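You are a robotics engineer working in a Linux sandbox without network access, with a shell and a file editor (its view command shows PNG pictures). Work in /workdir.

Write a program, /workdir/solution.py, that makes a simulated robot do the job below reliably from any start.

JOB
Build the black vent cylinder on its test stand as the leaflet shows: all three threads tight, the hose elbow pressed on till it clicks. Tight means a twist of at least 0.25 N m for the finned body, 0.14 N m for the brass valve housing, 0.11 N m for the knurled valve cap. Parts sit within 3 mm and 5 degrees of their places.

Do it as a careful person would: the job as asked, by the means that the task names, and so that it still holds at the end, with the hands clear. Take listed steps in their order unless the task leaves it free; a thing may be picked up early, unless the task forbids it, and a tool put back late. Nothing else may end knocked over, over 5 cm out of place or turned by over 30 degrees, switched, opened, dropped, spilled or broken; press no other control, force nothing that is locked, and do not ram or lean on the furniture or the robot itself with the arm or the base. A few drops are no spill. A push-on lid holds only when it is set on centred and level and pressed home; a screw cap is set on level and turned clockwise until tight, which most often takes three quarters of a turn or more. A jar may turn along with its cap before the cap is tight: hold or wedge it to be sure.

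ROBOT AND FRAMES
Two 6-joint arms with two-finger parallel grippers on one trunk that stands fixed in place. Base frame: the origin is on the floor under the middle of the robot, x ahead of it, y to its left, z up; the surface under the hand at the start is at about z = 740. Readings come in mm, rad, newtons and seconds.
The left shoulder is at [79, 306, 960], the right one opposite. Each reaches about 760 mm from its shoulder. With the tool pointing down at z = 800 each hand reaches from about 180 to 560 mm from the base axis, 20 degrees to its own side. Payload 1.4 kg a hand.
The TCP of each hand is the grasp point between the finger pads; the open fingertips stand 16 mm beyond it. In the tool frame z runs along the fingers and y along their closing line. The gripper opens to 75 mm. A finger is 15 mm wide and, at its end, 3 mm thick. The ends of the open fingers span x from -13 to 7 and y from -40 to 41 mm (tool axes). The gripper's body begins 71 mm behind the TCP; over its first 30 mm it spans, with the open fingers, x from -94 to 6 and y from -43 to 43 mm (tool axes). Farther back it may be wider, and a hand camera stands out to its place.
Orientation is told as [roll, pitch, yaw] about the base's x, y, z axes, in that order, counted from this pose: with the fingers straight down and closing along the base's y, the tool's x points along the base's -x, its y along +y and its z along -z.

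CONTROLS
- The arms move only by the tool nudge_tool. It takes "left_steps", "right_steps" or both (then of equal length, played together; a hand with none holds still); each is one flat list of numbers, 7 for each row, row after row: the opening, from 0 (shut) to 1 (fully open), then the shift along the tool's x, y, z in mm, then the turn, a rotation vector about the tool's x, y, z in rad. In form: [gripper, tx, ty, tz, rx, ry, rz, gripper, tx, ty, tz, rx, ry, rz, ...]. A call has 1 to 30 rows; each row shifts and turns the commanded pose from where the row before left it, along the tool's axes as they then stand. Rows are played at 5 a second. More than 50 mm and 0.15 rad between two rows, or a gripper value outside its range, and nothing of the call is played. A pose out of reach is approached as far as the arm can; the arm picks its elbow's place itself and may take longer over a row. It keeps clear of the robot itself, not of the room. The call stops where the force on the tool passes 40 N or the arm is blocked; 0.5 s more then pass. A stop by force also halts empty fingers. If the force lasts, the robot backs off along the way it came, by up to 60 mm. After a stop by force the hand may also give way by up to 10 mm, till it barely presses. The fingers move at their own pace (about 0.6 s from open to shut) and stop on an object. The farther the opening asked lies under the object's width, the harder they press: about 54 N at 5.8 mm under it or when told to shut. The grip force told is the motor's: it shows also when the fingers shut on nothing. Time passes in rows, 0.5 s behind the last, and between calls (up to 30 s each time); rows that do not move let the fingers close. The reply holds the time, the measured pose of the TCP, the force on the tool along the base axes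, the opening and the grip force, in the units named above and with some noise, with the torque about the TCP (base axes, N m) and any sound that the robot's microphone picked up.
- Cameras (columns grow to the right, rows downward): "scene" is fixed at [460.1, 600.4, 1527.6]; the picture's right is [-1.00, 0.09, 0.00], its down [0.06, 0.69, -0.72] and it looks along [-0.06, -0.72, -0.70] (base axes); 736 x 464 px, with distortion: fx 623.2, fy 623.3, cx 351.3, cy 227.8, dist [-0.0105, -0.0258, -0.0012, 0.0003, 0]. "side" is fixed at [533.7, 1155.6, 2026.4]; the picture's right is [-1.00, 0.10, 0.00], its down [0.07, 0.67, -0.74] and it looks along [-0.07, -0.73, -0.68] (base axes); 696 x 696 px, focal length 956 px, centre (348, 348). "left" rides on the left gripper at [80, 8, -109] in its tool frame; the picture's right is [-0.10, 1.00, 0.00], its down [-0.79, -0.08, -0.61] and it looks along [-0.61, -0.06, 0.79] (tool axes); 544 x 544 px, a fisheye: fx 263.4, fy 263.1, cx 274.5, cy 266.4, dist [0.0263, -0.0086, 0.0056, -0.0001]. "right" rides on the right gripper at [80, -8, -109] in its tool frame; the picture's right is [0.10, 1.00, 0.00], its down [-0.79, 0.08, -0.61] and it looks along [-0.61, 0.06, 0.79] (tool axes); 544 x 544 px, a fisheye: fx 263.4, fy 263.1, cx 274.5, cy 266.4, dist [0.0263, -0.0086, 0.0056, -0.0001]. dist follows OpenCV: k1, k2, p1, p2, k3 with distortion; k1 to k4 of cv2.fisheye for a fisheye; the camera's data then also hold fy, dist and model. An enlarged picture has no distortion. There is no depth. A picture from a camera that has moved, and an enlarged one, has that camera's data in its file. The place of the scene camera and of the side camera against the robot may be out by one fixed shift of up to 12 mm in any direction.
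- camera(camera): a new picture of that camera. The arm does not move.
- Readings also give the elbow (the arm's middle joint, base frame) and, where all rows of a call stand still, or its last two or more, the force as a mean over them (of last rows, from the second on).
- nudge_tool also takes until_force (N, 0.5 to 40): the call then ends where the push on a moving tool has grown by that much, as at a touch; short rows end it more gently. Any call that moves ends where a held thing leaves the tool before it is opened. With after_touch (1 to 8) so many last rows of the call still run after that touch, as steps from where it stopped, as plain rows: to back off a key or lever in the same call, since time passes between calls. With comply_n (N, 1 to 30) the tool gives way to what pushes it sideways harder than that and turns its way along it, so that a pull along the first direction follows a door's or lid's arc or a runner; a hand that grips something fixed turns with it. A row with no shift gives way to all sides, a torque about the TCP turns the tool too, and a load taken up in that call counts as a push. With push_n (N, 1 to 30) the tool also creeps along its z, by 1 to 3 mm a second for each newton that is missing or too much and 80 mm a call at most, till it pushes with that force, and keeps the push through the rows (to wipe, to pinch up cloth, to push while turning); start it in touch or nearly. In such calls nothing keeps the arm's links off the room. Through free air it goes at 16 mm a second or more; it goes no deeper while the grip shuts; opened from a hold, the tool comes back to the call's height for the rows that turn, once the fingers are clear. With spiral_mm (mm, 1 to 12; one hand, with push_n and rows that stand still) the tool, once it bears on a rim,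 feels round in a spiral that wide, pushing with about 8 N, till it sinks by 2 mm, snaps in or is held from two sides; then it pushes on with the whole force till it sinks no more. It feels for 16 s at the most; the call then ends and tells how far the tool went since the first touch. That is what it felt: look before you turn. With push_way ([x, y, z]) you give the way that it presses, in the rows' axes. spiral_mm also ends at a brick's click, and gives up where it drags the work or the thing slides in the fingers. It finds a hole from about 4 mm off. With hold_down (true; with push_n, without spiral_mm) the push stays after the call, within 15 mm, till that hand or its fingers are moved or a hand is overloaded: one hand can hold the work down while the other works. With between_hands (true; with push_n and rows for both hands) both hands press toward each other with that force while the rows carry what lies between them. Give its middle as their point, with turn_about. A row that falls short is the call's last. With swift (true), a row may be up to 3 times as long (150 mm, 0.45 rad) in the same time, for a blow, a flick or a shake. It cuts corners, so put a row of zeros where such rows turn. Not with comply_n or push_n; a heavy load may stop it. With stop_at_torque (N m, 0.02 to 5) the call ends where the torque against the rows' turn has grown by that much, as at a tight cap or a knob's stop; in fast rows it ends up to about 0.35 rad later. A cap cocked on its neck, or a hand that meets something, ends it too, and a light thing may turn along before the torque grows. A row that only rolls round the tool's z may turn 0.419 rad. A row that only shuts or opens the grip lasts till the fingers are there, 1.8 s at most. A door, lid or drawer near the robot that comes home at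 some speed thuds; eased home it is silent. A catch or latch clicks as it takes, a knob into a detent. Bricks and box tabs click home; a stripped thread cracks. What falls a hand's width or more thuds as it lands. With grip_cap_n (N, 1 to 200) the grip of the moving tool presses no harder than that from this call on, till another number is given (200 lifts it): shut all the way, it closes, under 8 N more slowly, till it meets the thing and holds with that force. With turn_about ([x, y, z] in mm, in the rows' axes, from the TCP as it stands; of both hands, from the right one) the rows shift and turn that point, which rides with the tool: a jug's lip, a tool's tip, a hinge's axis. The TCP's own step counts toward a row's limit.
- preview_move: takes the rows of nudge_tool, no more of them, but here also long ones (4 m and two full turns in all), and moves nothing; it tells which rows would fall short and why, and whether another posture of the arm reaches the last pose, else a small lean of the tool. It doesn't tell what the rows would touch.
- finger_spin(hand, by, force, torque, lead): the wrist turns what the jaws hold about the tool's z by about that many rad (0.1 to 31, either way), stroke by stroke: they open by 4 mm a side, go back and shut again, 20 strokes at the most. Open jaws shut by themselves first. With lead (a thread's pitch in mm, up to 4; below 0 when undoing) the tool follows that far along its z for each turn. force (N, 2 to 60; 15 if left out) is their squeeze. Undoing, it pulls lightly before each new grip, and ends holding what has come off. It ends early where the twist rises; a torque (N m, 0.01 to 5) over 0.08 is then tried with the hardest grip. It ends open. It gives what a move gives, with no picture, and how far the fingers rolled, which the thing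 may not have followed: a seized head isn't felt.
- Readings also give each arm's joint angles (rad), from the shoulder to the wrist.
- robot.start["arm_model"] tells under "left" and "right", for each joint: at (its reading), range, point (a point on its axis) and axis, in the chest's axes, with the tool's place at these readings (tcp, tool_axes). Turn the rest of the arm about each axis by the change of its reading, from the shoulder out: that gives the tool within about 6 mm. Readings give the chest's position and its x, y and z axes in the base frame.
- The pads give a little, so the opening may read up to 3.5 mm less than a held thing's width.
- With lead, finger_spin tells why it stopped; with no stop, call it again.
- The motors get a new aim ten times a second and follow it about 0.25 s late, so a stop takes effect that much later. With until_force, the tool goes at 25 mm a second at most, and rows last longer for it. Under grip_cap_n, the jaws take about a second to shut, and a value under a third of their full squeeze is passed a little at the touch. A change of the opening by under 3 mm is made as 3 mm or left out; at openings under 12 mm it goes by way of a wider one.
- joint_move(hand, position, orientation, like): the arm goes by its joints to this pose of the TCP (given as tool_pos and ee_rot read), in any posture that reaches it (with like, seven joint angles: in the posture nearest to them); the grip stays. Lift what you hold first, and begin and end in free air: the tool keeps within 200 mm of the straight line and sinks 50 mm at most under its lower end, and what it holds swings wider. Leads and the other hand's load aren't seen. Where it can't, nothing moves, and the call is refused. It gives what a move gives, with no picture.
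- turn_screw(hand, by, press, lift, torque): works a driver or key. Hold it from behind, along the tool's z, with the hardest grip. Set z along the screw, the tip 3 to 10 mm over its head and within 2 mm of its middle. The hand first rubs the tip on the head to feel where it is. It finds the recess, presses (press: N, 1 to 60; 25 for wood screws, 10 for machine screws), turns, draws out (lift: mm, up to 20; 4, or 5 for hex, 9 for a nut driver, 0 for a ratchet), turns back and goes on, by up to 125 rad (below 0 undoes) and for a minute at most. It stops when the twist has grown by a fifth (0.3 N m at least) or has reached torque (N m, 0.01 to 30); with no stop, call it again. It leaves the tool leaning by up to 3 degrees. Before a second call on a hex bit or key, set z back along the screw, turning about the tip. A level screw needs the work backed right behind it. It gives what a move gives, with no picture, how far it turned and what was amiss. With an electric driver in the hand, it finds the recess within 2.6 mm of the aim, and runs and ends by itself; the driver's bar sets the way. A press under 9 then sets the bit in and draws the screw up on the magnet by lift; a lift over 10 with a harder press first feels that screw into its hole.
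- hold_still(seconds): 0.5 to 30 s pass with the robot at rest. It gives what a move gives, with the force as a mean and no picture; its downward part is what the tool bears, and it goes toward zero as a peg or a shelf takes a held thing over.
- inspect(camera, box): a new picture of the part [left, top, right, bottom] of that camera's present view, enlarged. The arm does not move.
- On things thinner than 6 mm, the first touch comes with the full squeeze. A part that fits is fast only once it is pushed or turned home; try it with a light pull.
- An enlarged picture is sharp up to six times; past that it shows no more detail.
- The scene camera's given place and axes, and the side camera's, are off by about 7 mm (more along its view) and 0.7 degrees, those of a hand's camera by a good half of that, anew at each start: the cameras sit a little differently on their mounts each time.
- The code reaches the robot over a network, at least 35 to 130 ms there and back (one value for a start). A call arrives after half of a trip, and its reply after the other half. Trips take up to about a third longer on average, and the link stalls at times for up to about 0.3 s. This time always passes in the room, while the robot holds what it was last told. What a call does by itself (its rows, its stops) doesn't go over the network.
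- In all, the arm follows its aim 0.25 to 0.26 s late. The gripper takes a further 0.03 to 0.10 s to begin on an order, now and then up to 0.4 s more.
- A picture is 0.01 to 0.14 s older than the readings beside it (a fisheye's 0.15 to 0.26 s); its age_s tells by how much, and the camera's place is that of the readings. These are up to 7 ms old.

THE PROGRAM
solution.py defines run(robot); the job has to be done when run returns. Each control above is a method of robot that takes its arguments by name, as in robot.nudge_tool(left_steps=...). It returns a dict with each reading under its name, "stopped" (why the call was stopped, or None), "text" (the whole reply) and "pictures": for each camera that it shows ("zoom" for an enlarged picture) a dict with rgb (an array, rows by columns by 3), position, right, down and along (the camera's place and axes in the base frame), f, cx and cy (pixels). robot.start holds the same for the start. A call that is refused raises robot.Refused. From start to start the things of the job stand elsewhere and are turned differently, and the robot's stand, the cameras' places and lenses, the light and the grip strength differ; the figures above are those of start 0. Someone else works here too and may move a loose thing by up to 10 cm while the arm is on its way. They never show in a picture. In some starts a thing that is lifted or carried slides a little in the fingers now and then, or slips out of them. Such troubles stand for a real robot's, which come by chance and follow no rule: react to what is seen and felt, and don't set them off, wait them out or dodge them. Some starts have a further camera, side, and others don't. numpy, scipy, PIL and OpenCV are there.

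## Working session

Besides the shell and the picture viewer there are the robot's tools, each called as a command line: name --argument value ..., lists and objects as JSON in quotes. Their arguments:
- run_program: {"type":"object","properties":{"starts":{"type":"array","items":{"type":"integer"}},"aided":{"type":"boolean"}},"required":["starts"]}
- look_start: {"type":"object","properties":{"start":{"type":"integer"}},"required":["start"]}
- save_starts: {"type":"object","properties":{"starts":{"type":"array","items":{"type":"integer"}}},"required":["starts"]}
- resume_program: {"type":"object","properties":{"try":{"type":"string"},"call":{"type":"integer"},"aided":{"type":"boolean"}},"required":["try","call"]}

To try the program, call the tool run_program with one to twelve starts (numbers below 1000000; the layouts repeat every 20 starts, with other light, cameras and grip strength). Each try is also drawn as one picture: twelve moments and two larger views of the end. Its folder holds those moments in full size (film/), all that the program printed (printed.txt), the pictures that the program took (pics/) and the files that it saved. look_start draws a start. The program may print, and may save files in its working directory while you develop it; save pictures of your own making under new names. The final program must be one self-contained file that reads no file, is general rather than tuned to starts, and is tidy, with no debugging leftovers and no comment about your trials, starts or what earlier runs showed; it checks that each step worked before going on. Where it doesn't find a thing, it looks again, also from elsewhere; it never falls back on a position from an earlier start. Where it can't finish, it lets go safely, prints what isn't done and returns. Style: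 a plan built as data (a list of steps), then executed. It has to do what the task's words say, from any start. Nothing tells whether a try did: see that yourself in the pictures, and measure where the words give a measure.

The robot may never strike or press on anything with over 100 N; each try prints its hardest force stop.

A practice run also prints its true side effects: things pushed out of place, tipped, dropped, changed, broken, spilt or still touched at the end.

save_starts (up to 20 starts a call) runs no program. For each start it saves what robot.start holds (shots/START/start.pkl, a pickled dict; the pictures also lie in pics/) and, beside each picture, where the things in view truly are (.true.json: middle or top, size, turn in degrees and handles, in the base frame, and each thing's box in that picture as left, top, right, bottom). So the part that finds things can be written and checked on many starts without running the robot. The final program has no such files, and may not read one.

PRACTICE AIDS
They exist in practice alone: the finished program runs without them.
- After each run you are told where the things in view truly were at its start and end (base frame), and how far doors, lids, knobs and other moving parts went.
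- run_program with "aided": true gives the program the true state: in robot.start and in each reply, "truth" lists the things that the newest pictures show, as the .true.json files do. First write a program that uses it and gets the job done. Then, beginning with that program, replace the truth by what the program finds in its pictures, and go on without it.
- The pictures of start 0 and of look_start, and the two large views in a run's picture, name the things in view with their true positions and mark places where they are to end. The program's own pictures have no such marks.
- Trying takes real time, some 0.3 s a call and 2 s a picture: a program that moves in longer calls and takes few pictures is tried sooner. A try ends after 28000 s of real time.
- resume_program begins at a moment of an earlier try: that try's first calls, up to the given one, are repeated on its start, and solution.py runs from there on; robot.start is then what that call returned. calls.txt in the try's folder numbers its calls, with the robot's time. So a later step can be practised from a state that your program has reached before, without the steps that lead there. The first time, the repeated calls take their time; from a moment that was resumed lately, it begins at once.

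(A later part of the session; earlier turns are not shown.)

run_program --starts '[17]' --aided true

```text
start 17: the program ran to its end; ended at 8 s after 160 calls; force stops 0; side effects: none; picture: runs/042_start17/film.png
truly, at the start (base frame, mm): vent test stand middle [507.0, 154.0, 770.0], turned -24.0 degrees; vent sleeve middle [238.0, 321.0, 776.0], turned 143.0 degrees; sealing washer middle [523.0, 301.0, 764.0], turned -149.0 degrees; valve poppet middle [558.0, -137.0, 753.0], turned -146.0 degrees; valve spring middle [431.0, -233.0, 751.0], turned 76.0 degrees; finned body middle [337.0, 262.0, 801.0], turned 42.0 degrees; brass valve housing middle [362.0, 132.0, 759.0], turned 97.0 degrees; knurled valve cap middle [495.0, -231.0, 757.0], turned 157.0 degrees; hose elbow middle [373.0, 17.0, 751.0], turned -151.0 degrees; valve parts board middle [445.0, -105.0, 753.0], turned -90.0 degrees; washer rest middle [523.0, 301.0, 753.0], turned -59.0 degrees
truly, at the end (base frame, mm): vent test stand middle [507.0, 154.0, 770.0], turned -24.0 degrees; vent sleeve middle [238.0, 321.0, 776.0], turned 143.0 degrees; sealing washer middle [523.0, 301.0, 764.0], turned -149.0 degrees; valve poppet middle [558.0, -137.0, 753.0], turned -146.0 degrees; valve spring middle [431.0, -233.0, 751.0], turned 76.0 degrees; finned body middle [337.0, 262.0, 801.0], turned 42.0 degrees; brass valve housing middle [362.0, 132.0, 759.0], turned 97.0 degrees; knurled valve cap middle [495.0, -231.0, 757.0], turned 157.0 degrees; hose elbow middle [373.0, 17.0, 751.0], turned -151.0 degrees; valve parts board middle [445.0, -105.0, 753.0], turned -90.0 degrees; washer rest middle [523.0, 301.0, 753.0], turned -59.0 degrees
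```

```bash
cd /workdir; wc -l src/*.py; ls; ls dev tmp | head -100
```

```text
  116 src/p1_geometry.py
  222 src/p2_parts.py
  250 src/p3_vision.py
  119 src/p4_estimator.py
  271 src/p5_arm.py
  216 src/p6_cell.py
  103 src/p7_skills.py
  293 src/p8_handling.py
  377 src/p9_build.py
 1967 total
dev
pics
runs
shots
solution.py
src
start0
tmp
dev:
__pycache__
batch.py
batch2.py
build.sh
debug.py
dims.py
e1.py
e2.py
ed.py
finds.sh
kin.py
last.sh
leaf.py
lg.sh
main.py
mont.py
offcal.py
plan.py
quick.py
rect.py
rect2.py
shapes.py
snap.py
stub.py
t1.py
t10.py
t11.py
t12.py
t13.py
t14.py
t15.py
t16.py
t17.py
t18.py
t19.py
t2.py
t20.py
t21.py
t22.py
t23.py
t3.py
t4.py
t5.py
t6.py
t7.py
t8.py
t9.py
top.py
vis.py

tmp:
a.png
b.png
c.png
fits.pkl
hand.pkl
leaf.png
log.txt
offcal.pkl
poses.pkl
solution_039.py
src_034
src_040
stub_041.py
```

```bash
cd /workdir; cat src/p1_geometry.py src/p2_parts.py
```

```text
"""Builds the black vent cylinder on its test stand; PLAN, at the end, lists the steps.

Edge models of the parts are fitted to the pictures. One Kalman filter turns those sightings into the places of
the parts, the cameras and the hands. Lengths are in mm, angles in rad, forces in N and torques in N m.
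"""
import copy
import itertools
from dataclasses import dataclass
from functools import partial

import cv2
import numpy as np
from scipy.linalg import block_diag
from scipy.sparse import csr_matrix
from scipy.sparse.csgraph import dijkstra
from scipy.spatial import ConvexHull, KDTree
from scipy.spatial.distance import cdist
from scipy.spatial.transform import Rotation


class Trouble(Exception):
    """A step did not work out."""


# ---------------------------------------------------------------------------------------------------- geometry

TABLE = 740.
TURN = 2 * np.pi
UP = np.array([0., 0., 1.])
FLAT = np.array([1., 1., 0.])
ALL_ROUND = np.arange(24) * TURN / 24


def rot(vector):
    return Rotation.from_rotvec(vector).as_matrix()


def rotvec(matrix):
    return Rotation.from_matrix(matrix).as_rotvec()


def unit(v):
    return v / np.linalg.norm(v, axis=-1, keepdims=True)


def heading(angle):
    return np.array([np.cos(angle), np.sin(angle), 0.])


def bearing(v):
    return np.arctan2(v[1], v[0])


def wrap(angle, period=TURN):
    return (angle + period / 2) % period - period / 2


def pose(p=(0, 0, 0), R=np.eye(3)):
    T = np.eye(4)
    T[:3, :3], T[:3, 3] = R, p
    return T


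def spun(T, angle):
    """T turned about its own z."""
    return T @ pose(R=rot(UP * angle))


def inv(T):
    return pose(-T[:3, :3].T @ T[:3, 3], T[:3, :3].T)


def apply(T, points):
    return np.asarray(points, float) @ T[:3, :3].T + T[:3, 3]


def moved(T, twist):
    """T shifted by twist[:3] and turned about its own origin by twist[3:]."""
    return pose(T[:3, 3] + twist[:3], rot(twist[3:]) @ T[:3, :3])


def twist_to(A, B):
    return np.r_[B[:3, 3] - A[:3, 3], rotvec(B[:3, :3] @ A[:3, :3].T)]


def swung(T, centre, angle):
    """T turned about the upright line through centre."""
    return pose(centre, rot(UP * angle)) @ pose(-centre) @ T


def raised(T, height):
    return pose(UP * height) @ T


def upright(T):
    return T[2, 2] > .9


def between(A, B, share):
    return moved(A, share * twist_to(A, B))


class Block:
    """An upright box with rounded corners that stands at a place in the frame T, as an obstacle."""

    def __init__(self, T, height, radius=0., half=(0., 0.), at=(0, 0, 0)):
        self.T, self.height, self.radius, self.half = T @ pose(at), height, radius, half

    def distance(self, points):
        p = (points - self.T[:3, 3]) @ self.T[:3, :3]
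        x, y = np.abs(p[..., 0]) - self.half[0], np.abs(p[..., 1]) - self.half[1]
        side = np.hypot(np.maximum(x, 0), np.maximum(y, 0)) - self.radius
        over = np.abs(p[..., 2] - self.height / 2) - self.height / 2
        return np.hypot(np.maximum(side, 0), np.maximum(over, 0)) + np.minimum(np.maximum(side, over), 0)


# ------------------------------------------------------------------------------------------------- part models

class Shape:
    """Points along a thing's edges, and the convex solids that hide them."""

    def __init__(self, step, outline_only=False):
        self.step, self.outline_only = step, outline_only
        self.points, self.tangents = np.zeros((0, 3)), np.zeros((0, 3))
        self.cones, self.solids = [], []

    def edge(self, points, tangents):
        self.points, self.tangents = np.vstack([self.points, points]), np.vstack([self.tangents, tangents])
        return self

    def line(self, a, b):
        span = np.subtract(b, a, dtype=float)
        n = max(round(np.linalg.norm(span) / self.step), 1)
        return self.edge(a + (np.arange(n)[:, None] + .5) / n * span, np.tile(unit(span), (n, 1)))

    def ring(self, radius, z, T=np.eye(4)):
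        a = np.linspace(0, TURN, max(round(TURN * radius / self.step), 8), endpoint=False)
        outward = np.c_[np.cos(a), np.sin(a), 0 * a]
        return self.edge(apply(T, radius * outward + z * UP), np.cross(UP, outward) @ T[:3, :3].T)

    def solid(self, corners):
        self.solids.append(np.unique(ConvexHull(corners).equations.round(4), axis=0))
        return self

    def core(self, profile, T=np.eye(4)):
        return self.solid(apply(T, [r * heading(k * TURN / 20) + z * UP for r, z in profile for k in range(20)]))

    def flanks(self, profile, T=np.eye(4)):
        for (r0, z0), (r1, z1) in zip(profile, profile[1:]):
            n = round(1.5 * np.hypot(z1 - z0, r1 - r0) / self.step)
            if n:
                u = (np.arange(n) + .5) / n
                self.cones.append((T, r0 + u * (r1 - r0), z0 + u * (z1 - z0), *unit(np.array([z1 - z0, r0 - r1]))))
        return self

    def lathe(self, profile, rings=None, T=np.eye(4)):
        """A convex body of revolution from (radius, z) pairs; rings tells which pairs show as edges."""
        for i in range(len(profile)) if rings is None else rings:
            self.ring(*profile[i], T)
        return self.flanks(profile, T).core(profile, T)

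    def prism(self, corners, z0, z1, top_only=False):
        for a, b in zip(corners, np.roll(corners, -1, 0)):
            self.line([*a, z1], [*b, z1])
            if not top_only:
                self.line([*a, z0], [*b, z0]).line([*a, z0], [*a, z1])
        return self.solid([(*a, z) for a in corners for z in (z0, z1)])

    def hides(self, eye, points, grow=-.1):
        hidden = np.zeros(len(points), bool)
        for planes in self.solids:
            rate = (eye - points) @ planes[:, :3].T + 1e-9
            t = (grow - planes[:, 3] - points @ planes[:, :3].T) / rate
            hidden |= np.where(rate < 0, t, 0).max(1) < np.where(rate > 0, t, 1).min(1)
        return hidden

    def contour(self, eye):
        """The points and tangents of all edges and silhouettes that show from eye."""
        points, tangents = [self.points], [self.tangents]
        for T, r, z, nr, nz in self.cones:
            e = apply(inv(T), eye)
            c = (nr * r[0] + nz * (z[0] - e[2])) / (nr * np.hypot(e[0], e[1]) + 1e-9)
            for side in (1, -1) if abs(c) < .98 else ():
                outward = heading(bearing(e) + side * np.arccos(c))
                points.append(apply(T, r[:, None] * outward + z[:, None] * UP))
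                tangents.append(np.tile(T[:3, :3] @ (nr * UP - nz * outward), (len(r), 1)))
        points, tangents = np.vstack(points), np.vstack(tangents)
        shown = ~self.hides(eye, points)
        if self.outline_only:
            shown &= ~self.hides(2 * points - eye, points)
        return points[shown], tangents[shown]


def rectangle(x0, x1, y0, y1):
    return np.array([(x0, y0), (x1, y0), (x1, y1), (x0, y1)])


def body_shape():
    shape = Shape(2).lathe([(26.75, 0), (26.75, 13)], [0]).lathe([(17, 110), (17, 123)], [1]).ring(7.27, 123)
    for k in range(12):
        shape.prism(rectangle(18, 28.8, -1.8, 1.8) @ rot(UP * k * TURN / 12)[:2, :2], 13, 108, top_only=True)
    return shape.flanks([(28.5, 13), (28.5, 108)]).core([(22, 13), (22, 105)])


def hand_shape(opening):
    shape = Shape(1)
    for side in (1, -1):
        tip, middle, root = ([(x, side * (opening / 2 + y), z) for x in (back, 7) for y in (0, thickness)]
                             for back, thickness, z in ((-8, 2, 16), (-25, 8, -12), (-80, 32, -66)))
        shape.solid(tip + middle).solid(middle + root)
    shape.solid(list(itertools.product((-94, 6), (-48, 48), (-66, -96))))
    return shape.solid(list(itertools.product((-76, -12), (-32, 32), (-96, -240))))


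SHEET = pose((0, -96, 0), rot([-.48, 0, 0]))
BARB = pose((0, 0, 16.66), rot([0, TURN / 4, 0]))


def leaflet_shape():
    """The edges of the sheet and of the dark picture on it."""
    shape = Shape(8)
    for box in ((-210, 210, 0, 297), (85, 167, 11, 78)):
        corners = apply(SHEET, [(x, 0, z) for x, z in rectangle(*box)])
        for a, b in zip(corners, np.roll(corners, -1, 0)):
            shape.line(a, b)
    return shape


class Hold:
    """How the fingers take a thing: how low their tips reach, its width there, their force and from which yaws."""

    def __init__(self, low, width, squeeze, yaws=ALL_ROUND, off_axis=0.):
        self.low, self.width, self.squeeze, self.yaws = low, width, squeeze, yaws
        self.centre, self.opening = np.array([off_axis, 0, low + 7]), min(width + 20, WIDEST)

    def fits(self, width):
        return -min(4, .6 * self.width) < width - self.width < 2.5

    def settled(self, T):
        """The pose in the hand's frame into which the closing fingers push a thing from T."""
        R = rot(np.cross(T[:3, 2], unit(T[:3, 2] * (1, 0, 1)))) @ T[:3, :3]
        return pose(apply(T, self.centre) * (1, 0, 1) - R @ self.centre, R)


class Snatch(Hold):
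    """A makeshift hold on whatever bit of a thing the fingers can get at."""

    def fits(self, width):
        return width > 1.5

    def settled(self, T):
        return T


@dataclass
class Kind:
    """What is known of a thing beforehand. Its origin is the middle of its foot and z is its axis."""
    shape: Shape
    height: float
    radius: float
    colour: str
    clear: float             # the share of its model's edges that a good picture shows
    hold: Hold = None
    bulk: list = None        # the blocks that it fills, if it is no plain cylinder
    period: float = 0        # the turn after which it looks the same again; 0 if round
    views: int = 1           # how many turns within the period have to be tried
    grain: float = 0         # the gap between its wires, if it shows only as a patch of texture
    weight: float = 0
    lift: float = 0          # its height above the table as it is laid out
    falls: list = ()         # the ways in which it may lie when it has fallen: (tilt, turn about its axis)
    across: Hold = None      # a second hold, if it has one; the only one once it has fallen

    @property
    def extent(self):
        return np.hypot(*self.shape.points.T[:2]).max()

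    @property
    def headroom(self):
        return self.height - self.hold.low

    def blocks(self, T):
        return [Block(T, *size) for size in self.bulk or [(self.height, self.radius)]]

    def postures(self, fallen):
        """Its poses as it stands on a spot of the table and, if it may have fallen, as it lies there."""
        postures = [spun(pose(UP * self.lift), spin) for spin in self.spins()]
        for tilt, spin in self.falls if fallen else ():
            R = rot([0, tilt, 0]) @ rot(UP * spin)
            T = pose(-R[:, 2] * FLAT * self.height / 2 - UP * (self.shape.points @ R[2]).min(), R)
            postures += [swung(T, np.zeros(3), yaw) for yaw in (ALL_ROUND if tilt else [0])]
        return postures

    def spins(self, limit=TURN):
        """Turns about its axis, up to a limit either way, close enough for one of them to match."""
        span = min(self.period, 2 * limit)
        count = int(np.ceil(self.views * span / self.period)) if span else 1
        return (np.arange(count) - (count - 1) / 2) * span / count


FULL = 200
WIDEST = 75.
ON_ITS_SIDE = [(TURN / 4, 0)]
PINS = [(55, 29), (30, -28)]
KINDS = {
    "washer": Kind(Shape(1.5).lathe([(26.5, 0), (26.5, 4)]).ring(12.55, 4),
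                   4, 26.5, "red", .78, Hold(-4.5, 53, 15), lift=22, falls=[(0, 0), (.2, 0), (.45, 0), (.8, 0)]),
    "board": Kind(Shape(4).prism(rectangle(-80, 80, -55, 55), 0, 16),
                  26, 0, "green", .8, period=TURN / 2, views=18,
                  bulk=[(16, 0, (80, 55)), *((26, 5, (0, 0), (k * x, k * y, 0)) for x, y in PINS for k in (1, -1))]),
    "stand": Kind(Shape(2.5).prism(rectangle(-59.7, 59.7, -49.7, 49.7), 1.9, 17)
                  .lathe([(19.45, 17), (19.45, 56), (17, 60)]).ring(16.2, 60),
                  60, 19.5, "plain", .67, Hold(28, 39, FULL), [(17, 0, (60, 50)), (60, 19.5)],
                  period=TURN / 2, views=18),
    "body": Kind(body_shape(), 123, 29, "black", .58, Hold(82, 57.5, FULL), period=TURN / 12, views=4, weight=4.4,
                 falls=ON_ITS_SIDE),
    "sleeve": Kind(Shape(2).lathe([(26.75, 0), (26.75, 58)]).lathe([(12, 58), (12, 71), (11, 72)], [0, 2]).ring(5, 72),
                   72, 27, "black", .83, Hold(32, 53.5, FULL), weight=1.5, falls=ON_ITS_SIDE),
    "cap": Kind(Shape(1).lathe([(12.97, 0), (12.97, 22.5), (11.5, 24)]).lathe([(4, 24), (4, 32.8), (2.8, 34)])
                .ring(2, 34), 34, 13, "brass", .73, Hold(7, 26, FULL), weight=.5, falls=ON_ITS_SIDE),
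    "housing": Kind(Shape(1).lathe([(6, 0), (6, 9.6)], [0])
                    .prism([13.9 * heading((k + .5) * TURN / 6)[:2] for k in range(6)], 9.6, 23.6)
                    .core([(8.7, 23.6), (8.7, 26.6)]).lathe([(9.7, 26.6), (9.7, 37), (9.1, 37.8)], [2]).ring(6.9, 37.8),
                    37.8, 13.9, "brass", .72, Hold(11, 25.7, FULL, ALL_ROUND[::4]), period=TURN / 6, views=5, weight=.7,
                    falls=[(TURN / 4, TURN / 12)]),
    "elbow": Kind(Shape(.8).lathe([(8, 0), (8, 21), (6, 23)]).lathe([(4.1, 8), (4.1, 20), (3.1, 24)], [2], BARB),
                  23, 8, "blue", .68, Hold(5, 16, FULL, ALL_ROUND[abs(np.sin(ALL_ROUND)) < .3]),
                  [(23, 8), (9, 4, (8, 0), (12, 0, 12))], period=TURN, views=16,
                  falls=[(TURN / 4, 1.36), (TURN / 4, -1.36)],
                  across=Hold(8.5, 32, FULL, ALL_ROUND[6::12], off_axis=8)),
    "poppet": Kind(Shape(.7).lathe([(5.42, 0), (5.42, 5.2)]).lathe([(2.5, 5.2), (2.5, 25), (1.6, 26.1)], [0, 2]),
                   26, 5.5, "plain", .7, Hold(13, 5, 25), falls=[(1.72, 0)]),
    "spring": Kind(Shape(.7, outline_only=True).lathe([(4.9, .1), (4.9, 22.9)]),
                   23, 5, "plain", .65, Hold(11, 9.8, 20), grain=3.2, falls=ON_ITS_SIDE),
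    "leaflet": Kind(leaflet_shape(), 265, 0, "plain", .72, period=TURN, views=60,
                    bulk=[(53 * (k + 1), 0, (210, 96 - 14 * k), (0, 14 * k, 0)) for k in range(5)]),
}
```

```bash
cd /workdir; cat src/p5_arm.py
```

```text
# --------------------------------------------------------------------------------------------------------- arms

LINKS = np.array([[20, 0, 0], [0, 0, 264], [-60, 0, 245], [0, 0, 74], [0, 0, 0], [44, 0, 166.3]])
AXES = np.eye(3)[[2, 1, 1, 1, 0, 2]]
LOWEST = np.array([-2.4, -1.45, .42, -1.46, -1.46, -1.98])
HIGHEST = np.array([2.4, 1.98, 2.98, 1.46, 1.46, 1.98])
EASE = np.array([.2, .2, .5, .2, .3, .2])
WRIST_MOTOR = 76
STIFFNESS = np.array([80, 80, 80, 10, 10, 10])
DOWN = np.diag([-1., 1., -1.])
PINCH = np.array([-1., 0., 8.])
FINGERTIP = np.array([(-8., 0., 16.), (6., 0., 16.)])
PLATFORM = Block(pose((0, 0, 0)), 890, 0, (150, 450))
FINGER_BALLS = np.array([(0, 1, 12, 4), (-2, 2, 2, 5), (1, 4, -12, 6), (-16, 4, -12, 8), (-4, 8, -30, 10),
                         (-28, 8, -30, 12), (-9, 13, -52, 15), (-35, 13, -52, 15), (-60, 13, -56, 14)], float)
HAND_BALLS = np.array([*itertools.product((-10, -44, -78), (-27, 0, 27), (-77,), (19,)), (-85, 0, -103, 22),
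                       *((-44, 0, z, 32) for z in (-115, -150, -185)), (15, 0, -110, 15), (50, 0, -115, 15)], float)


def chain(q):
    """The tool's pose, and the places and axes of the joints, in the arm's own frame."""
    R, p, places, axes = np.eye(3), np.zeros(3), [], []
    for turn, axis, link in zip(rot(AXES * q[:, None]), AXES, LINKS):
        places.append(p)
        axes.append(R @ axis)
        R = R @ turn
        p = p + R @ link
    return pose(p, R), np.array(places), np.array(axes)


def jacobian(q, point):
    _, places, axes = chain(q)
    return np.c_[np.cross(axes, point - places), axes].T


def angles(T):
    """The joint angles for a pose of the tool; the elbow comes out straight if it lies too far."""
    wrist = apply(T, -LINKS[5])
    yaw = bearing(wrist)
    R = rot(-yaw * UP) @ T[:3, :3]
    pitch = np.arctan2(R[0, 2], R[2, 2]) % TURN
    out = np.hypot(*wrist[:2]) - LINKS[0, 0] - LINKS[3, 2] * np.sin(pitch)
    up = wrist[2] - LINKS[3, 2] * np.cos(pitch)
    upper, fore = np.linalg.norm(LINKS[1:3], axis=1)
    bend = np.arccos(np.clip((out ** 2 + up ** 2 - upper ** 2 - fore ** 2) / (2 * upper * fore), -1, 1))
    shoulder = np.arctan2(out, up) - np.arctan2(fore * np.sin(bend), upper + fore * np.cos(bend))
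    elbow = bend - np.arctan2(LINKS[2, 0], LINKS[2, 2])
    return np.array([yaw, shoulder, elbow, pitch - shoulder - elbow, -np.arcsin(R[1, 2]), np.arctan2(*R[1, :2])])


def hand_pose(pinch, yaw, lean):
    """The hand with its fingertips round a point, pointing down but leaning out toward yaw."""
    R = rot(UP * yaw) @ rot([0, -lean, 0]) @ DOWN
    return pose(pinch - R @ PINCH, R)


def grasp_pose(low, yaw, lean):
    """The hand round an upright axis, with its fingertips reaching down to the point low."""
    return hand_pose(low + UP * ((16 - PINCH[2]) * np.cos(lean) + (6 - PINCH[0]) * np.sin(lean)), yaw, lean)


class Joints(Frame):
    """An arm's chain; its errors are those of the joint readings."""
    q = offsets = np.zeros(6)

    def correct(self, error):
        self.offsets = self.offsets + error
        self.T = chain(self.q + self.offsets)[0]

    def own_slopes(self, point):
        return jacobian(self.q + self.offsets, point)


class Arm:
    """One arm. Poses are true ones as far as the filter knows; joint angles are those that the motors read."""

    def __init__(self, cell, name):
        self.cell, self.name, self.side = cell, name, 1 if name == "left" else -1
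        self.root = pose((60, 300 * self.side, 960))
        kalman, start = cell.kalman, cell.robot.start
        self.base = Frame(kalman, None, self.root, (7, 7, 7, .01, .01, .01))
        self.play = Frame(kalman, self.base, spread=(0, 0, 0, 0, 0, .0025))
        self.joints = Joints(kalman, self.play, spread=np.full(6, .03))
        self.hand = Frame(kalman, self.joints, spread=(.4, .4, .4, .002, .002, .002))
        self.camera = Camera(kalman, name, start["pictures"][name], self.hand, self.root @ self.reading(start),
                             (4, 4, 4, .006, .006, .006))
        self.command, self.sag, self.opening, self.held = self.reading(start), np.zeros(6), WIDEST, None
        self.read(start)
        self.goal, self.retreat, self.fell_short = self.hand.pose(), None, False

    @property
    def other(self):
        return next(arm for arm in self.cell.arms if arm is not self)

    def reading(self, reply):
        R = Rotation.from_euler("xyz", reply[self.name + "_ee_rot"]).as_matrix() @ DOWN
        return inv(self.root) @ pose(reply[self.name + "_tool_pos"], R)

    def read(self, reply):
        q = angles(self.reading(reply))
        change, self.joints.q = q - self.joints.q, q
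        self.joints.correct(0)
        self.play.relax(np.exp(-abs(change[0]) / .002))
        self.hand.relax(np.exp(-2 * np.linalg.norm(change)))
        self.width, self.moment = reply[self.name + "_width"], np.array(reply[self.name + "_moment"])

    def facing(self, point):
        return bearing(point - self.base.place())

    def reach(self, point):
        return np.linalg.norm((point - self.base.place()) * FLAT, axis=-1)

    def solve(self, T):
        return angles(inv(self.play.pose()) @ T @ inv(self.hand.T)) - self.joints.offsets

    def pose_at(self, q):
        return self.play.pose() @ chain(q + self.joints.offsets)[0] @ self.hand.T

    def balls(self, q, opening, laden=True):
        """Spheres (x, y, z, radius) that fill the fingers, the hand, the arm and, if laden, what it holds."""
        T, places, axes = chain(q + self.joints.offsets)
        finger = FINGER_BALLS + (0, opening / 2, 0, 0)
        hand = np.vstack([finger, finger * (1, -1, 1, 1), HAND_BALLS, (88, 8 * self.side, -121, 18)])
        links = [np.linspace(places[k], places[k + 1], n) for k, n in ((1, 6), (2, 7), (3, 3))]
        links = np.vstack([*links, places[4] - WRIST_MOTOR * axes[4]])[2:]
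        centres, radii = np.vstack([apply(T, hand[:, :3]), links]), np.r_[hand[:, 3], np.full(len(links), 38)]
        if self.held and laden:
            points = self.held.kind.shape.points
            load = apply(T @ self.held.T, points[::len(points) // 40])
            centres, radii = np.vstack([centres, load]), np.r_[radii, np.zeros(len(load))]
        return np.c_[apply(self.play.pose(), centres), radii]

    def clearance(self, blocks, opening, beside=None, dip=0.):
        """A function that tells the gap to the blocks, the table and the other arm at given joint angles."""
        others = self.other.balls(self.other.joints.q if beside is None else beside, self.other.opening)
        berth = 15 if beside is None else 0

        def gap(q):
            if np.any(q < LOWEST) or np.any(q > HIGHEST):
                return -np.inf
            balls = self.balls(q, opening, laden=not dip)
            centres, radii = balls[:, :3], balls[:, 3]
            distances = [centres[:, 2] - TABLE + dip, (cdist(centres, others[:, :3]) - others[:, 3]).min(1) - berth,
                         *(block.distance(centres) for block in (PLATFORM, *blocks))]
            return (np.min(distances, 0) - radii).min() if (distances[0] - radii).min() > dip - 2 else -np.inf
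        return gap

    def effort(self, gap, *poses):
        """How cramped the worst of some poses is, by its gap and the joints' limits; infinite if it cannot be had."""
        worst = 0
        for q in map(self.solve, poses):
            room, play = gap(q), np.minimum(q - LOWEST, HIGHEST - q)
            if room < 2 or play.min() < .05:
                return np.inf
            worst = max(worst, max(18 - room, 0) / 8 + 4 * np.maximum(EASE - play, 0).sum() + .15 * np.abs(q[4:]).sum())
        return worst

    def route(self, goal, margin):
        """Joint angles at the corners of a way to goal that keeps a margin to everything; empty if there is none."""
        gap = self.clearance(self.cell.blocks(self.held), self.width)
        stations = [angles(hand_pose(reach * heading(yaw) + UP * up, yaw, lean))
                    for yaw in (self.joints.q[0], goal[0], (self.joints.q[0] + goal[0]) / 2)
                    for reach, up, lean in ((220, 20, .2), (280, 90, .6), (350, -20, .3), (420, 130, .8),
                                            (500, -40, .6), (540, 90, .9))]
        stations += [np.clip(q + (turn, -rise, 0, rise / 2, 0, 0), LOWEST + .05, HIGHEST - .05)
                     for q in (self.joints.q, goal) for turn in (-.35, 0, .35) for rise in (.1, .4, .75)]
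        nodes = np.array([np.clip(self.joints.q, LOWEST, HIGHEST), goal, *stations])
        margins = np.minimum([gap(q) for q in nodes], margin)
        cost = cdist(nodes, nodes) + .3
        cost[:, 2:][:, margins[2:] < margin] = np.inf
        while np.isfinite(margins[1]):
            lengths, before = dijkstra(cost, indices=0, return_predecessors=True)
            if np.isinf(lengths[1]):
                break
            way = [1]
            while way[0]:
                way.insert(0, before[way[0]])
            for a, b in zip(way, way[1:]):
                steps = np.linspace(nodes[a], nodes[b], int(20 * cost[a, b]))[1:-1]
                if any(gap(q) < min(margins[a], margins[b]) - 3 for q in steps):
                    cost[a, b] = np.inf
                    break
            else:
                return list(nodes[way])
        return []

    def target(self, q, force=np.zeros(3)):
        """The pose to command for the soft joints to rest at q while they bear what is held and push with a force."""
        T = chain(q)[0]
        point = apply(T @ self.held.T, UP * self.held.kind.height / 2) if self.held else apply(T, PINCH)
        load = force + UP * (self.held.kind.weight if self.held else 0)
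        return chain(q + self.sag + load @ jacobian(q, point)[:3] / 1000 / STIFFNESS)[0]

    def follow(self, path, force=np.zeros(3), **options):
        """Runs through joint angles, one a row. Tells of a stop."""
        rows = []
        for q in [*path, path[-1]]:
            target = self.target(q, force)
            step = twist_to(self.command, target)
            for share in range(int(max(np.linalg.norm(step[:3]) / 48, np.linalg.norm(step[3:]) / .145)) + 1, 0, -1):
                following = between(self.command, target, 1 / share)
                rows += [self.opening / WIDEST, *twist_to(np.eye(4), inv(self.command) @ following)]
                self.command = following
        self.goal = self.pose_at(path[-1])
        for first in range(0, len(rows), 210):
            stop = self.nudge(rows[first:first + 210], **options)
            if stop or self.fell_short:
                return stop
        return None

    def nudge(self, rows, **options):
        reply = self.cell.call("nudge_tool", **{self.name + "_steps": [float(value) for value in rows]}, **options)
        self.fell_short = "as far as the arm can" in reply["text"]
        if reply["stopped"] or self.fell_short:
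            self.command, self.goal = self.reading(reply), self.hand.pose()
        return reply["stopped"]

    def grip(self, opening, force=FULL):
        if self.opening != min(opening, WIDEST):
            self.opening = min(opening, WIDEST)
            self.nudge(2 * [self.opening / WIDEST, 0, 0, 0, 0, 0, 0], grip_cap_n=force)

    def go(self, path, force=np.zeros(3)):
        stop = self.follow(path, force)
        if stop:
            raise Trouble(f"the {self.name} arm was stopped: {stop}")

    def glide(self, T, pace=12., force=np.zeros(3)):
        """Goes straight to T, by pace mm a row."""
        step = twist_to(self.goal, T)
        count = int(max(np.linalg.norm(step[:3]), 150 * np.linalg.norm(step[3:])) / pace) + 1
        self.go([self.solve(between(self.goal, T, (k + 1) / count)) for k in range(count)], force)

    def trim(self, T, gain=.7):
        """Learns from how far the soft joints have come to rest off T."""
        self.sag = np.clip(self.sag + gain * (self.solve(T) - self.joints.q), -.1, .1)

    def settle(self, T, tolerance=1.):
        """Goes straight to T through free air and corrects till it is there."""
        self.glide(T)
        for _ in range(6):
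            if np.linalg.norm(twist_to(self.hand.pose(), T) * (1, 1, .7, 40, 40, 20)) < tolerance:
                break
            self.trim(T)
            self.glide(T)

    def travel(self, T):
        """Goes to T round whatever is in the way."""
        corners, path = self.route(self.solve(T), 22) or self.route(self.solve(T), 12), []
        if not corners:
            raise Trouble(f"the {self.name} arm has no free way")
        self.sag = np.zeros(6)
        self.command = self.target(self.joints.q)
        for a, b in zip(corners, corners[1:]):
            step = twist_to(chain(a)[0], chain(b)[0])
            u = np.linspace(0, 1, int(max(np.linalg.norm(step[:3]) / 26, np.linalg.norm(step[3:]) / .09)) + 3)[1:]
            path += list(a + np.outer(u * u * (3 - 2 * u), b - a))
        self.go(path)
        if np.linalg.norm(self.hand.place() - T[:3, 3]) > 30:
            raise Trouble(f"the {self.name} arm did not arrive")

    def withdraw(self):
        """Leaves the work by the way that the hand came."""
        if self.retreat is not None:
            self.glide(self.hand.pose())
            if not self.held:
                self.grip(max(self.width + 20, self.opening))
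            self.glide(self.retreat)
        self.retreat = None
```

```bash
cd /workdir; cat src/p3_vision.py src/p4_estimator.py
```

```text
# ------------------------------------------------------------------------------------------------------ vision

COLOURS = {
    "red": lambda red, green, blue: (red > 1.3 * green) & (red > 1.4 * blue),
    "brass": lambda red, green, blue: (red > 1.3 * blue) & (green > 1.2 * blue),
    "blue": lambda red, green, blue: blue > 1.3 * red,
    "green": lambda red, green, blue: green > 1.05 * red,
    "black": lambda red, green, blue: green < 130,
    "plain": lambda red, green, blue: blue < 1.7 * red,
}


def crop(image, corner, size):
    return cv2.warpAffine(image, np.c_[np.eye(2), -corner], tuple(map(int, size)), flags=cv2.INTER_NEAREST)


def shifts_within(reach):
    return np.dstack(np.meshgrid(*(np.arange(-r, r + 1.) for r in reach)))


class View:
    """A picture, its lens and the frame of the camera that took it."""

    def __init__(self, picture, camera):
        self.camera = camera
        self.rgb = np.asarray(picture["rgb"])
        self.size = np.array(self.rgb.shape[1::-1])
        self.focal = np.array([picture["f"], picture.get("fy", picture["f"])])
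        self.centre = np.array([picture["cx"], picture["cy"]]) - .5
        self.fisheye = picture.get("model") == "fisheye"
        self.dist = picture.get("dist")
        self.cache = {}

    def project(self, points):
        """Pixels of points given in the camera's frame."""
        k = self.dist
        if self.fisheye:
            r = np.hypot(points[..., 0], points[..., 1]) + 1e-9
            angle = np.arctan2(r, points[..., 2])
            xy = points[..., :2] * (angle * np.polyval([*k[3::-1], 1], angle ** 2) / r)[..., None]
        else:
            xy = points[..., :2] / np.maximum(points[..., 2:], 1e-3)
            if k is not None:
                r2 = np.minimum((xy ** 2).sum(-1, keepdims=True), 1.2)
                skew = np.array([k[3], k[2]])
                xy = xy * (np.polyval([k[4], k[1], k[0], 1], r2) + 2 * (xy @ skew)[..., None]) + r2 * skew
        return xy * self.focal + self.centre

    def slopes(self, points):
        """How the pixels of points change as the points shift: (..., 2, 3)."""
        here = self.project(points)
        return np.stack([(self.project(points + step) - here) / .01 for step in .01 * np.eye(3)], -1)

    def inside(self, pixels, margin=3):
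        inside = np.all((pixels > margin) & (pixels < self.size - 1 - margin), -1)
        if self.fisheye:
            inside &= np.linalg.norm(pixels - self.centre, axis=-1) < 1.1 * self.focal[0] - margin
        return inside

    def shrunk(self, factor):
        """The same view with pixels about factor times as large."""
        level = round(2 * np.log2(max(factor, 1)))
        if level and ("shrunk", level) not in self.cache:
            small = self.cache["shrunk", level] = copy.copy(self)
            small.size, small.cache = np.ceil(self.size / 2 ** (level / 2)).astype(int), {}
            small.rgb = cv2.resize(self.rgb, tuple(map(int, small.size)), interpolation=cv2.INTER_AREA)
            scale = small.size / self.size
            small.focal, small.centre = self.focal * scale, (self.centre + .5) * scale - .5
        return self.cache.get(("shrunk", level), self)

    def suited(self, kind, distance, density):
        """The view in which to seek a kind of thing, with about density pixels to each step of its model."""
        view = self.shrunk(kind.shape.step * self.focal[0] / distance / density)
        if not kind.grain:
            return view
        size = int(kind.grain / 2 * view.focal[0] / distance) * 2 + 1
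        if ("texture", size) not in view.cache:
            disc, grey = cv2.getStructuringElement(cv2.MORPH_ELLIPSE, (size, size)), view.smooth(.5).mean(2)
            closed, opened = (cv2.morphologyEx(grey, way, disc) for way in (cv2.MORPH_CLOSE, cv2.MORPH_OPEN))
            texture = view.cache["texture", size] = copy.copy(view)
            texture.rgb, texture.cache = np.dstack(3 * [closed - opened]), {}
        return view.cache["texture", size]

    def smooth(self, sigma):
        if sigma not in self.cache:
            self.cache[sigma] = cv2.GaussianBlur(16 * np.sqrt(self.rgb.astype(np.float32) + 10), (0, 0), sigma)
        return self.cache[sigma]

    def sample(self, pixels, sigma):
        """Smoothed colours at a two-dimensional array of pixels."""
        return cv2.remap(self.smooth(sigma), pixels.astype(np.float32), None, cv2.INTER_LINEAR,
                         borderMode=cv2.BORDER_REPLICATE)

    def directions(self):
        """The direction of the edge at each pixel, as a doubled angle weighted by its clearness."""
        if "directions" not in self.cache:
            gx, gy = (cv2.Scharr(self.smooth(.8), -1, *order) / 32 for order in ((1, 0), (0, 1)))
            xx, yy, xy = (gx * gx).sum(2), (gy * gy).sum(2), (gx * gy).sum(2)
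            norm = .6 * (xx + yy + cv2.GaussianBlur(xx + yy, (0, 0), 2)) + 8
            self.cache["directions"] = np.dstack([(xx - yy) / norm, 2 * xy / norm])
        return self.cache["directions"]

    def tinted(self, colour):
        """Where the picture has a colour."""
        if colour not in self.cache:
            mask = COLOURS[colour](*np.moveaxis(self.smooth(.8) ** 2 / 256, 2, 0))
            self.cache[colour] = np.uint8(cv2.blur(np.float32(mask), (7, 7)) > .25)
        return self.cache[colour]

    def match(self, pixels, normals, reach):
        """How well a contour lies on the picture's edges at each shift of up to reach pixels."""
        if len(pixels) < 12:
            return np.zeros(2 * reach[::-1] + 1)
        spots = np.round(pixels).astype(int)
        corner = spots.min(0)
        spots -= corner
        size = spots.max(0) + 1
        template = np.zeros((size[1], size[0], 2), np.float32)
        nx, ny = normals.T
        np.add.at(template, (spots[:, 1], spots[:, 0]), np.c_[nx * nx - ny * ny, 2 * nx * ny])
        window = crop(self.directions(), corner - reach, size + 2 * reach)
        return cv2.matchTemplate(window, template, cv2.TM_CCORR) / len(spots)

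    def seek_edges(self, pixels, normals, reach):
        """For each contour point: how far along its normal the likeliest edge lies, and how clear that is."""
        offsets = np.arange(-2 * reach - 2, 2 * reach + 3) / 2
        line = pixels[:, None] + offsets[:, None] * normals[:, None]
        left, middle, right = (self.sample(line + side * normals[:, None, ::-1] * [1, -1], .7) for side in (-1, 0, 1))
        mean = (left + middle + right) / 3
        across = np.linalg.norm(mean[:, 2:] - mean[:, :-2], axis=2)
        along = np.linalg.norm(left - right, axis=2)[:, 2:-2]
        contrast = across[:, 1:-1]
        peak = (contrast >= across[:, 2:]) & (contrast > across[:, :-2])
        clearness = peak * contrast ** 2 / (contrast ** 2 + 6 + along ** 2)
        best = np.argmax(clearness * contrast ** .3 * np.exp(-1.5 * (offsets[2:-2] / reach) ** 2), 1)
        rows = np.arange(len(pixels))
        a, b, c = (across[rows, best + k] for k in range(3))
        fraction = np.clip(.5 * (a - c) / np.minimum(a - 2 * b + c, -1e-6), -.5, .5)
        return offsets[best + 2] + fraction / 2, clearness[rows, best]

    def trace(self, shape, M, screens=(), margin=3):
        """The contour of a shape at the pose M in the camera's frame: points, pixels, normals, share in sight."""
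        points, tangents = shape.contour(inv(M)[:3, 3])
        points = apply(M, points)
        pixels = self.project(points)
        shown = self.inside(pixels, margin)
        for screen, from_camera, grow in screens:
            shown &= ~screen.hides(from_camera[:3, 3], apply(from_camera, points), grow)
        along = unit(self.project(points + .05 * tangents @ M[:3, :3].T) - pixels + 1e-12)
        return points[shown], pixels[shown], along[shown, ::-1] * [-1, 1], shown.mean()


@dataclass
class Sighting:
    """A fitted model: its twist from the expected pose (camera axes), and what the edges tell about that twist."""
    quality: float = 0
    share: float = 0
    twist: np.ndarray = None
    information: np.ndarray = None
    evidence: np.ndarray = None
    spin: float = 0


def edge_slopes(view, points, normals, origin):
    """How far each contour point moves along its normal as the thing shifts and turns about origin."""
    gradient = np.einsum("ni,nij->nj", normals, view.slopes(points))
    return np.c_[gradient, np.cross(points - origin, gradient)]


def refine(view, shape, M, spread, twist, scale, screens):
    """Pulls a model onto the picture's edges, from coarse to fine."""
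    prior = np.linalg.inv(spread)
    for factor, reach in ((scale, 4), (scale, 3), (scale ** .5, 3), (1, 3), (1, 2), (1, 2)):
        level, now = view.shrunk(factor), moved(M, twist)
        points, pixels, normals, share = level.trace(shape, now, screens)
        if len(points) < 12:
            return Sighting()
        gaps, clearness = level.seek_edges(pixels, normals, reach)
        slopes = edge_slopes(level, points, normals, now[:3, 3])
        for _ in range(5):
            weights = clearness / (1 + (4 * gaps / reach) ** 2) ** 1.5
            weighted = slopes.T * weights
            step = np.linalg.solve(weighted @ slopes + prior, weighted @ gaps - prior @ twist)
            twist, gaps = twist + step, gaps - slopes @ step
    pixel_error = np.hypot(.3, .15 * view.focal[0] / M[2, 3])
    trust = 10 * share / len(points) / pixel_error ** 2
    information = trust * weighted @ slopes
    return Sighting(np.mean(clearness * np.exp(-gaps ** 2 / 2)), share, twist, information,
                    information @ twist + trust * weighted @ gaps)


def fit(view, kind, M, spread, spins, screens):
    """The best sighting of a thing that lies within a spread of the pose M in the camera's frame."""
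    points, _, normals, _ = view.trace(kind.shape, M, screens, margin=-np.inf)
    shift = edge_slopes(view, np.tile(points.mean(0), (2, 1)), np.eye(2), M[:3, 3])
    scatter = shift @ spread @ shift.T + .1 * np.eye(2)
    gain = spread @ shift.T @ np.linalg.inv(scatter)
    rest = np.linalg.cholesky(spread - gain @ shift @ spread)
    _, blurs, modes = np.linalg.svd(edge_slopes(view, points, normals, M[:3, 3]) @ rest, full_matrices=False)
    warps = .7 * modes[:2] @ rest.T
    coarse = view.shrunk(min(np.linalg.norm(blurs) / np.sqrt(len(points)) / 2, 3))
    scale = view.focal[0] / coarse.focal[0]
    reach = (np.minimum(2 * np.sqrt(scatter.diagonal()), 250) / scale).astype(int) + 2
    best = Sighting(twist=np.zeros(6))
    for warp in (0, 0, *warps, *-warps):
        offset = shift @ best.twist
        shifts = (offset + scale * shifts_within(reach)).reshape(-1, 2)
        penalty, matches = .02 * (shifts @ np.linalg.inv(scatter + 2 * np.eye(2)) * shifts).sum(1), []
        for spin in spins:
            _, pixels, normals, _ = coarse.trace(kind.shape, moved(spun(M, spin), gain @ offset + warp), screens)
            scores = coarse.match(pixels, normals, reach).ravel() - penalty
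            matches.append((scores.max(), scores.argmax(), spin))
        _, index, spin = max(matches)
        seen = refine(view, kind.shape, spun(M, spin), spread, gain @ shifts[index] + warp, scale, screens)
        if seen.quality > best.quality and seen.share > .2 and seen.twist @ np.linalg.solve(spread, seen.twist) < 12:
            best, best.spin = seen, spin
        if best.quality > kind.clear:
            break
    return best


def scan(view, kind, spot, postures, span, taken):
    """For each posture, the likeliest (score, pose) of a thing that rests so within span of a spot.

    taken holds the outlines, in the camera's frame, of what is known to be something else.
    """
    to_camera = inv(view.camera.pose())
    middle = apply(to_camera, spot + apply(postures[0], UP * kind.height / 2))
    level = view.suited(kind, middle[2], 1.1)
    slide = level.slopes(middle) @ to_camera[:3, :2]
    reach = (span * np.abs(slide).sum(1)).astype(int) + 1
    shifts = shifts_within(reach)
    within = np.uint8(np.all(np.abs(shifts @ np.linalg.inv(slide).T) <= 1.1 * span, 2))
    for outline in taken:
        cv2.fillConvexPoly(within, cv2.convexHull(np.int32(level.project(outline) - level.project(middle) + reach)), 0)
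    for posture in postures:
        M = to_camera @ pose(spot) @ posture
        probe = level.project(apply(M, (.7 * kind.radius, 0, .4 * kind.height)))
        allowed = within * crop(level.tinted(kind.colour), probe - reach, 2 * reach + 1)
        if not allowed.any():
            continue
        _, pixels, normals, share = level.trace(kind.shape, M, margin=-reach.max())
        scores = level.match(pixels, normals, reach) * allowed * share
        if scores.max() > .3:
            aim, offset = level.project(middle) + shifts.reshape(-1, 2)[scores.argmax()], np.zeros(3)
            for _ in range(3):
                offset[:2] += np.linalg.solve(slide, aim - level.project(middle + to_camera[:3, :3] @ offset))
            yield scores.max(), pose(spot + offset) @ posture


# --------------------------------------------------------------------------------------------------- estimation

class Filter:
    """A Kalman filter over the errors of a tree of frames."""

    def __init__(self):
        self.frames, self.P = [], np.zeros((0, 0))

    def add(self, frame):
        self.frames.append(frame)
        self.P = block_diag(self.P, np.zeros((6, 6)))
        return slice(len(self.P) - 6, len(self.P))

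    def update(self, H, information, evidence):
        gain = self.P @ H.T @ np.linalg.inv(np.eye(len(H)) + information @ H @ self.P @ H.T)
        self.P -= gain @ information @ H @ self.P
        self.P = (self.P + self.P.T) / 2
        for frame in self.frames:
            frame.correct(gain[frame.states] @ evidence)

    def save(self):
        return self.P.copy(), [dict(vars(frame)) for frame in self.frames]

    def restore(self, saved):
        self.P = saved[0].copy()
        for frame, values in zip(self.frames, saved[1]):
            vars(frame).update(values)


class Frame:
    """A pose T in a parent frame. Its error, a twist in the parent's axes, is part of the filter's state."""

    def __init__(self, kalman, parent=None, T=np.eye(4), spread=np.zeros(6)):
        self.kalman, self.states, self.spread = kalman, kalman.add(self), np.array(spread)
        self.reset(parent, T, spread)

    def reset(self, parent, T, spread):
        self.parent, self.T = parent, T
        self.forget(0)
        self.loosen(spread)

    def forget(self, keep):
        self.kalman.P[self.states] *= keep
        self.kalman.P[:, self.states] *= keep

    def loosen(self, spread, twist=np.zeros(6)):
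        """Allows for unseen shifts and turns of about that spread, and for one of about that twist either way."""
        self.kalman.P[self.states, self.states] += np.diag(np.square(spread)) + np.outer(twist, twist)

    def relax(self, keep):
        """For play and flex, which keep only a share of their state through a move."""
        self.T = between(np.eye(4), self.T, keep)
        self.forget(keep)
        self.loosen(self.spread * np.sqrt(1 - keep ** 2))

    def correct(self, error):
        self.T = moved(self.T, error)

    def pose(self):
        return self.parent.pose() @ self.T if self.parent else self.T

    def place(self):
        return self.pose()[:3, 3]

    def own_slopes(self, point):
        return np.block([[np.eye(3), np.cross(point - self.T[:3, 3], np.eye(3))], [np.zeros((3, 3)), np.eye(3)]])

    def slopes(self, point):
        """How a point that rides on this frame shifts and turns with each of the filter's states."""
        J = self.parent.slopes(point) if self.parent else np.zeros((6, len(self.kalman.P)))
        above = self.parent.pose() if self.parent else np.eye(4)
        J[:, self.states] = np.kron(np.eye(2), above[:3, :3]) @ self.own_slopes(apply(inv(above), point))
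        return J


class Camera(Frame):
    def __init__(self, kalman, name, picture, parent, mount, spread):
        u, _, vt = np.linalg.svd(np.transpose([picture["right"], picture["down"], picture["along"]]))
        super().__init__(kalman, parent, inv(mount) @ pose(picture["position"], u @ vt), spread)
        self.name, self.lens = name, View(picture, self)


class Axis:
    """The frame of an upright thing less its turn, which the part that rests on it need not share."""

    def __init__(self, thing):
        self.thing = thing

    def pose(self):
        T = self.thing.pose()
        return spun(T, -bearing(T[:3, 0]))

    def slopes(self, point):
        T = self.thing.pose()
        shifts, turns = np.split(self.thing.slopes(T[:3, 3]), 2)
        tilts = turns - np.outer(T[:3, 2], T[:3, 2] @ turns)
        return np.vstack([shifts + np.cross(tilts.T, point - T[:3, 3]).T, tilts])


class Thing(Frame):
    def __init__(self, kalman, name):
        super().__init__(kalman)
        self.name, self.kind, self.known = name, KINDS[name], False
        self.axis, self.hold, self.taken_from = Axis(self), self.kind.hold, None
        self.seat = None    # (guide, height) of the place that it is on its way to

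    def put(self, parent, T, spread, spin=0.):
        self.reset(parent, T, spread)
        self.unsettle(spin)
        self.known = True

    def unsettle(self, spin):
        """Allows for an unseen turn about its own axis."""
        self.loosen(np.zeros(6), np.r_[0, 0, 0, self.T[:3, 2]] * min(spin, self.kind.period / 2))

    def blocks(self):
        return self.kind.blocks(self.pose())
```

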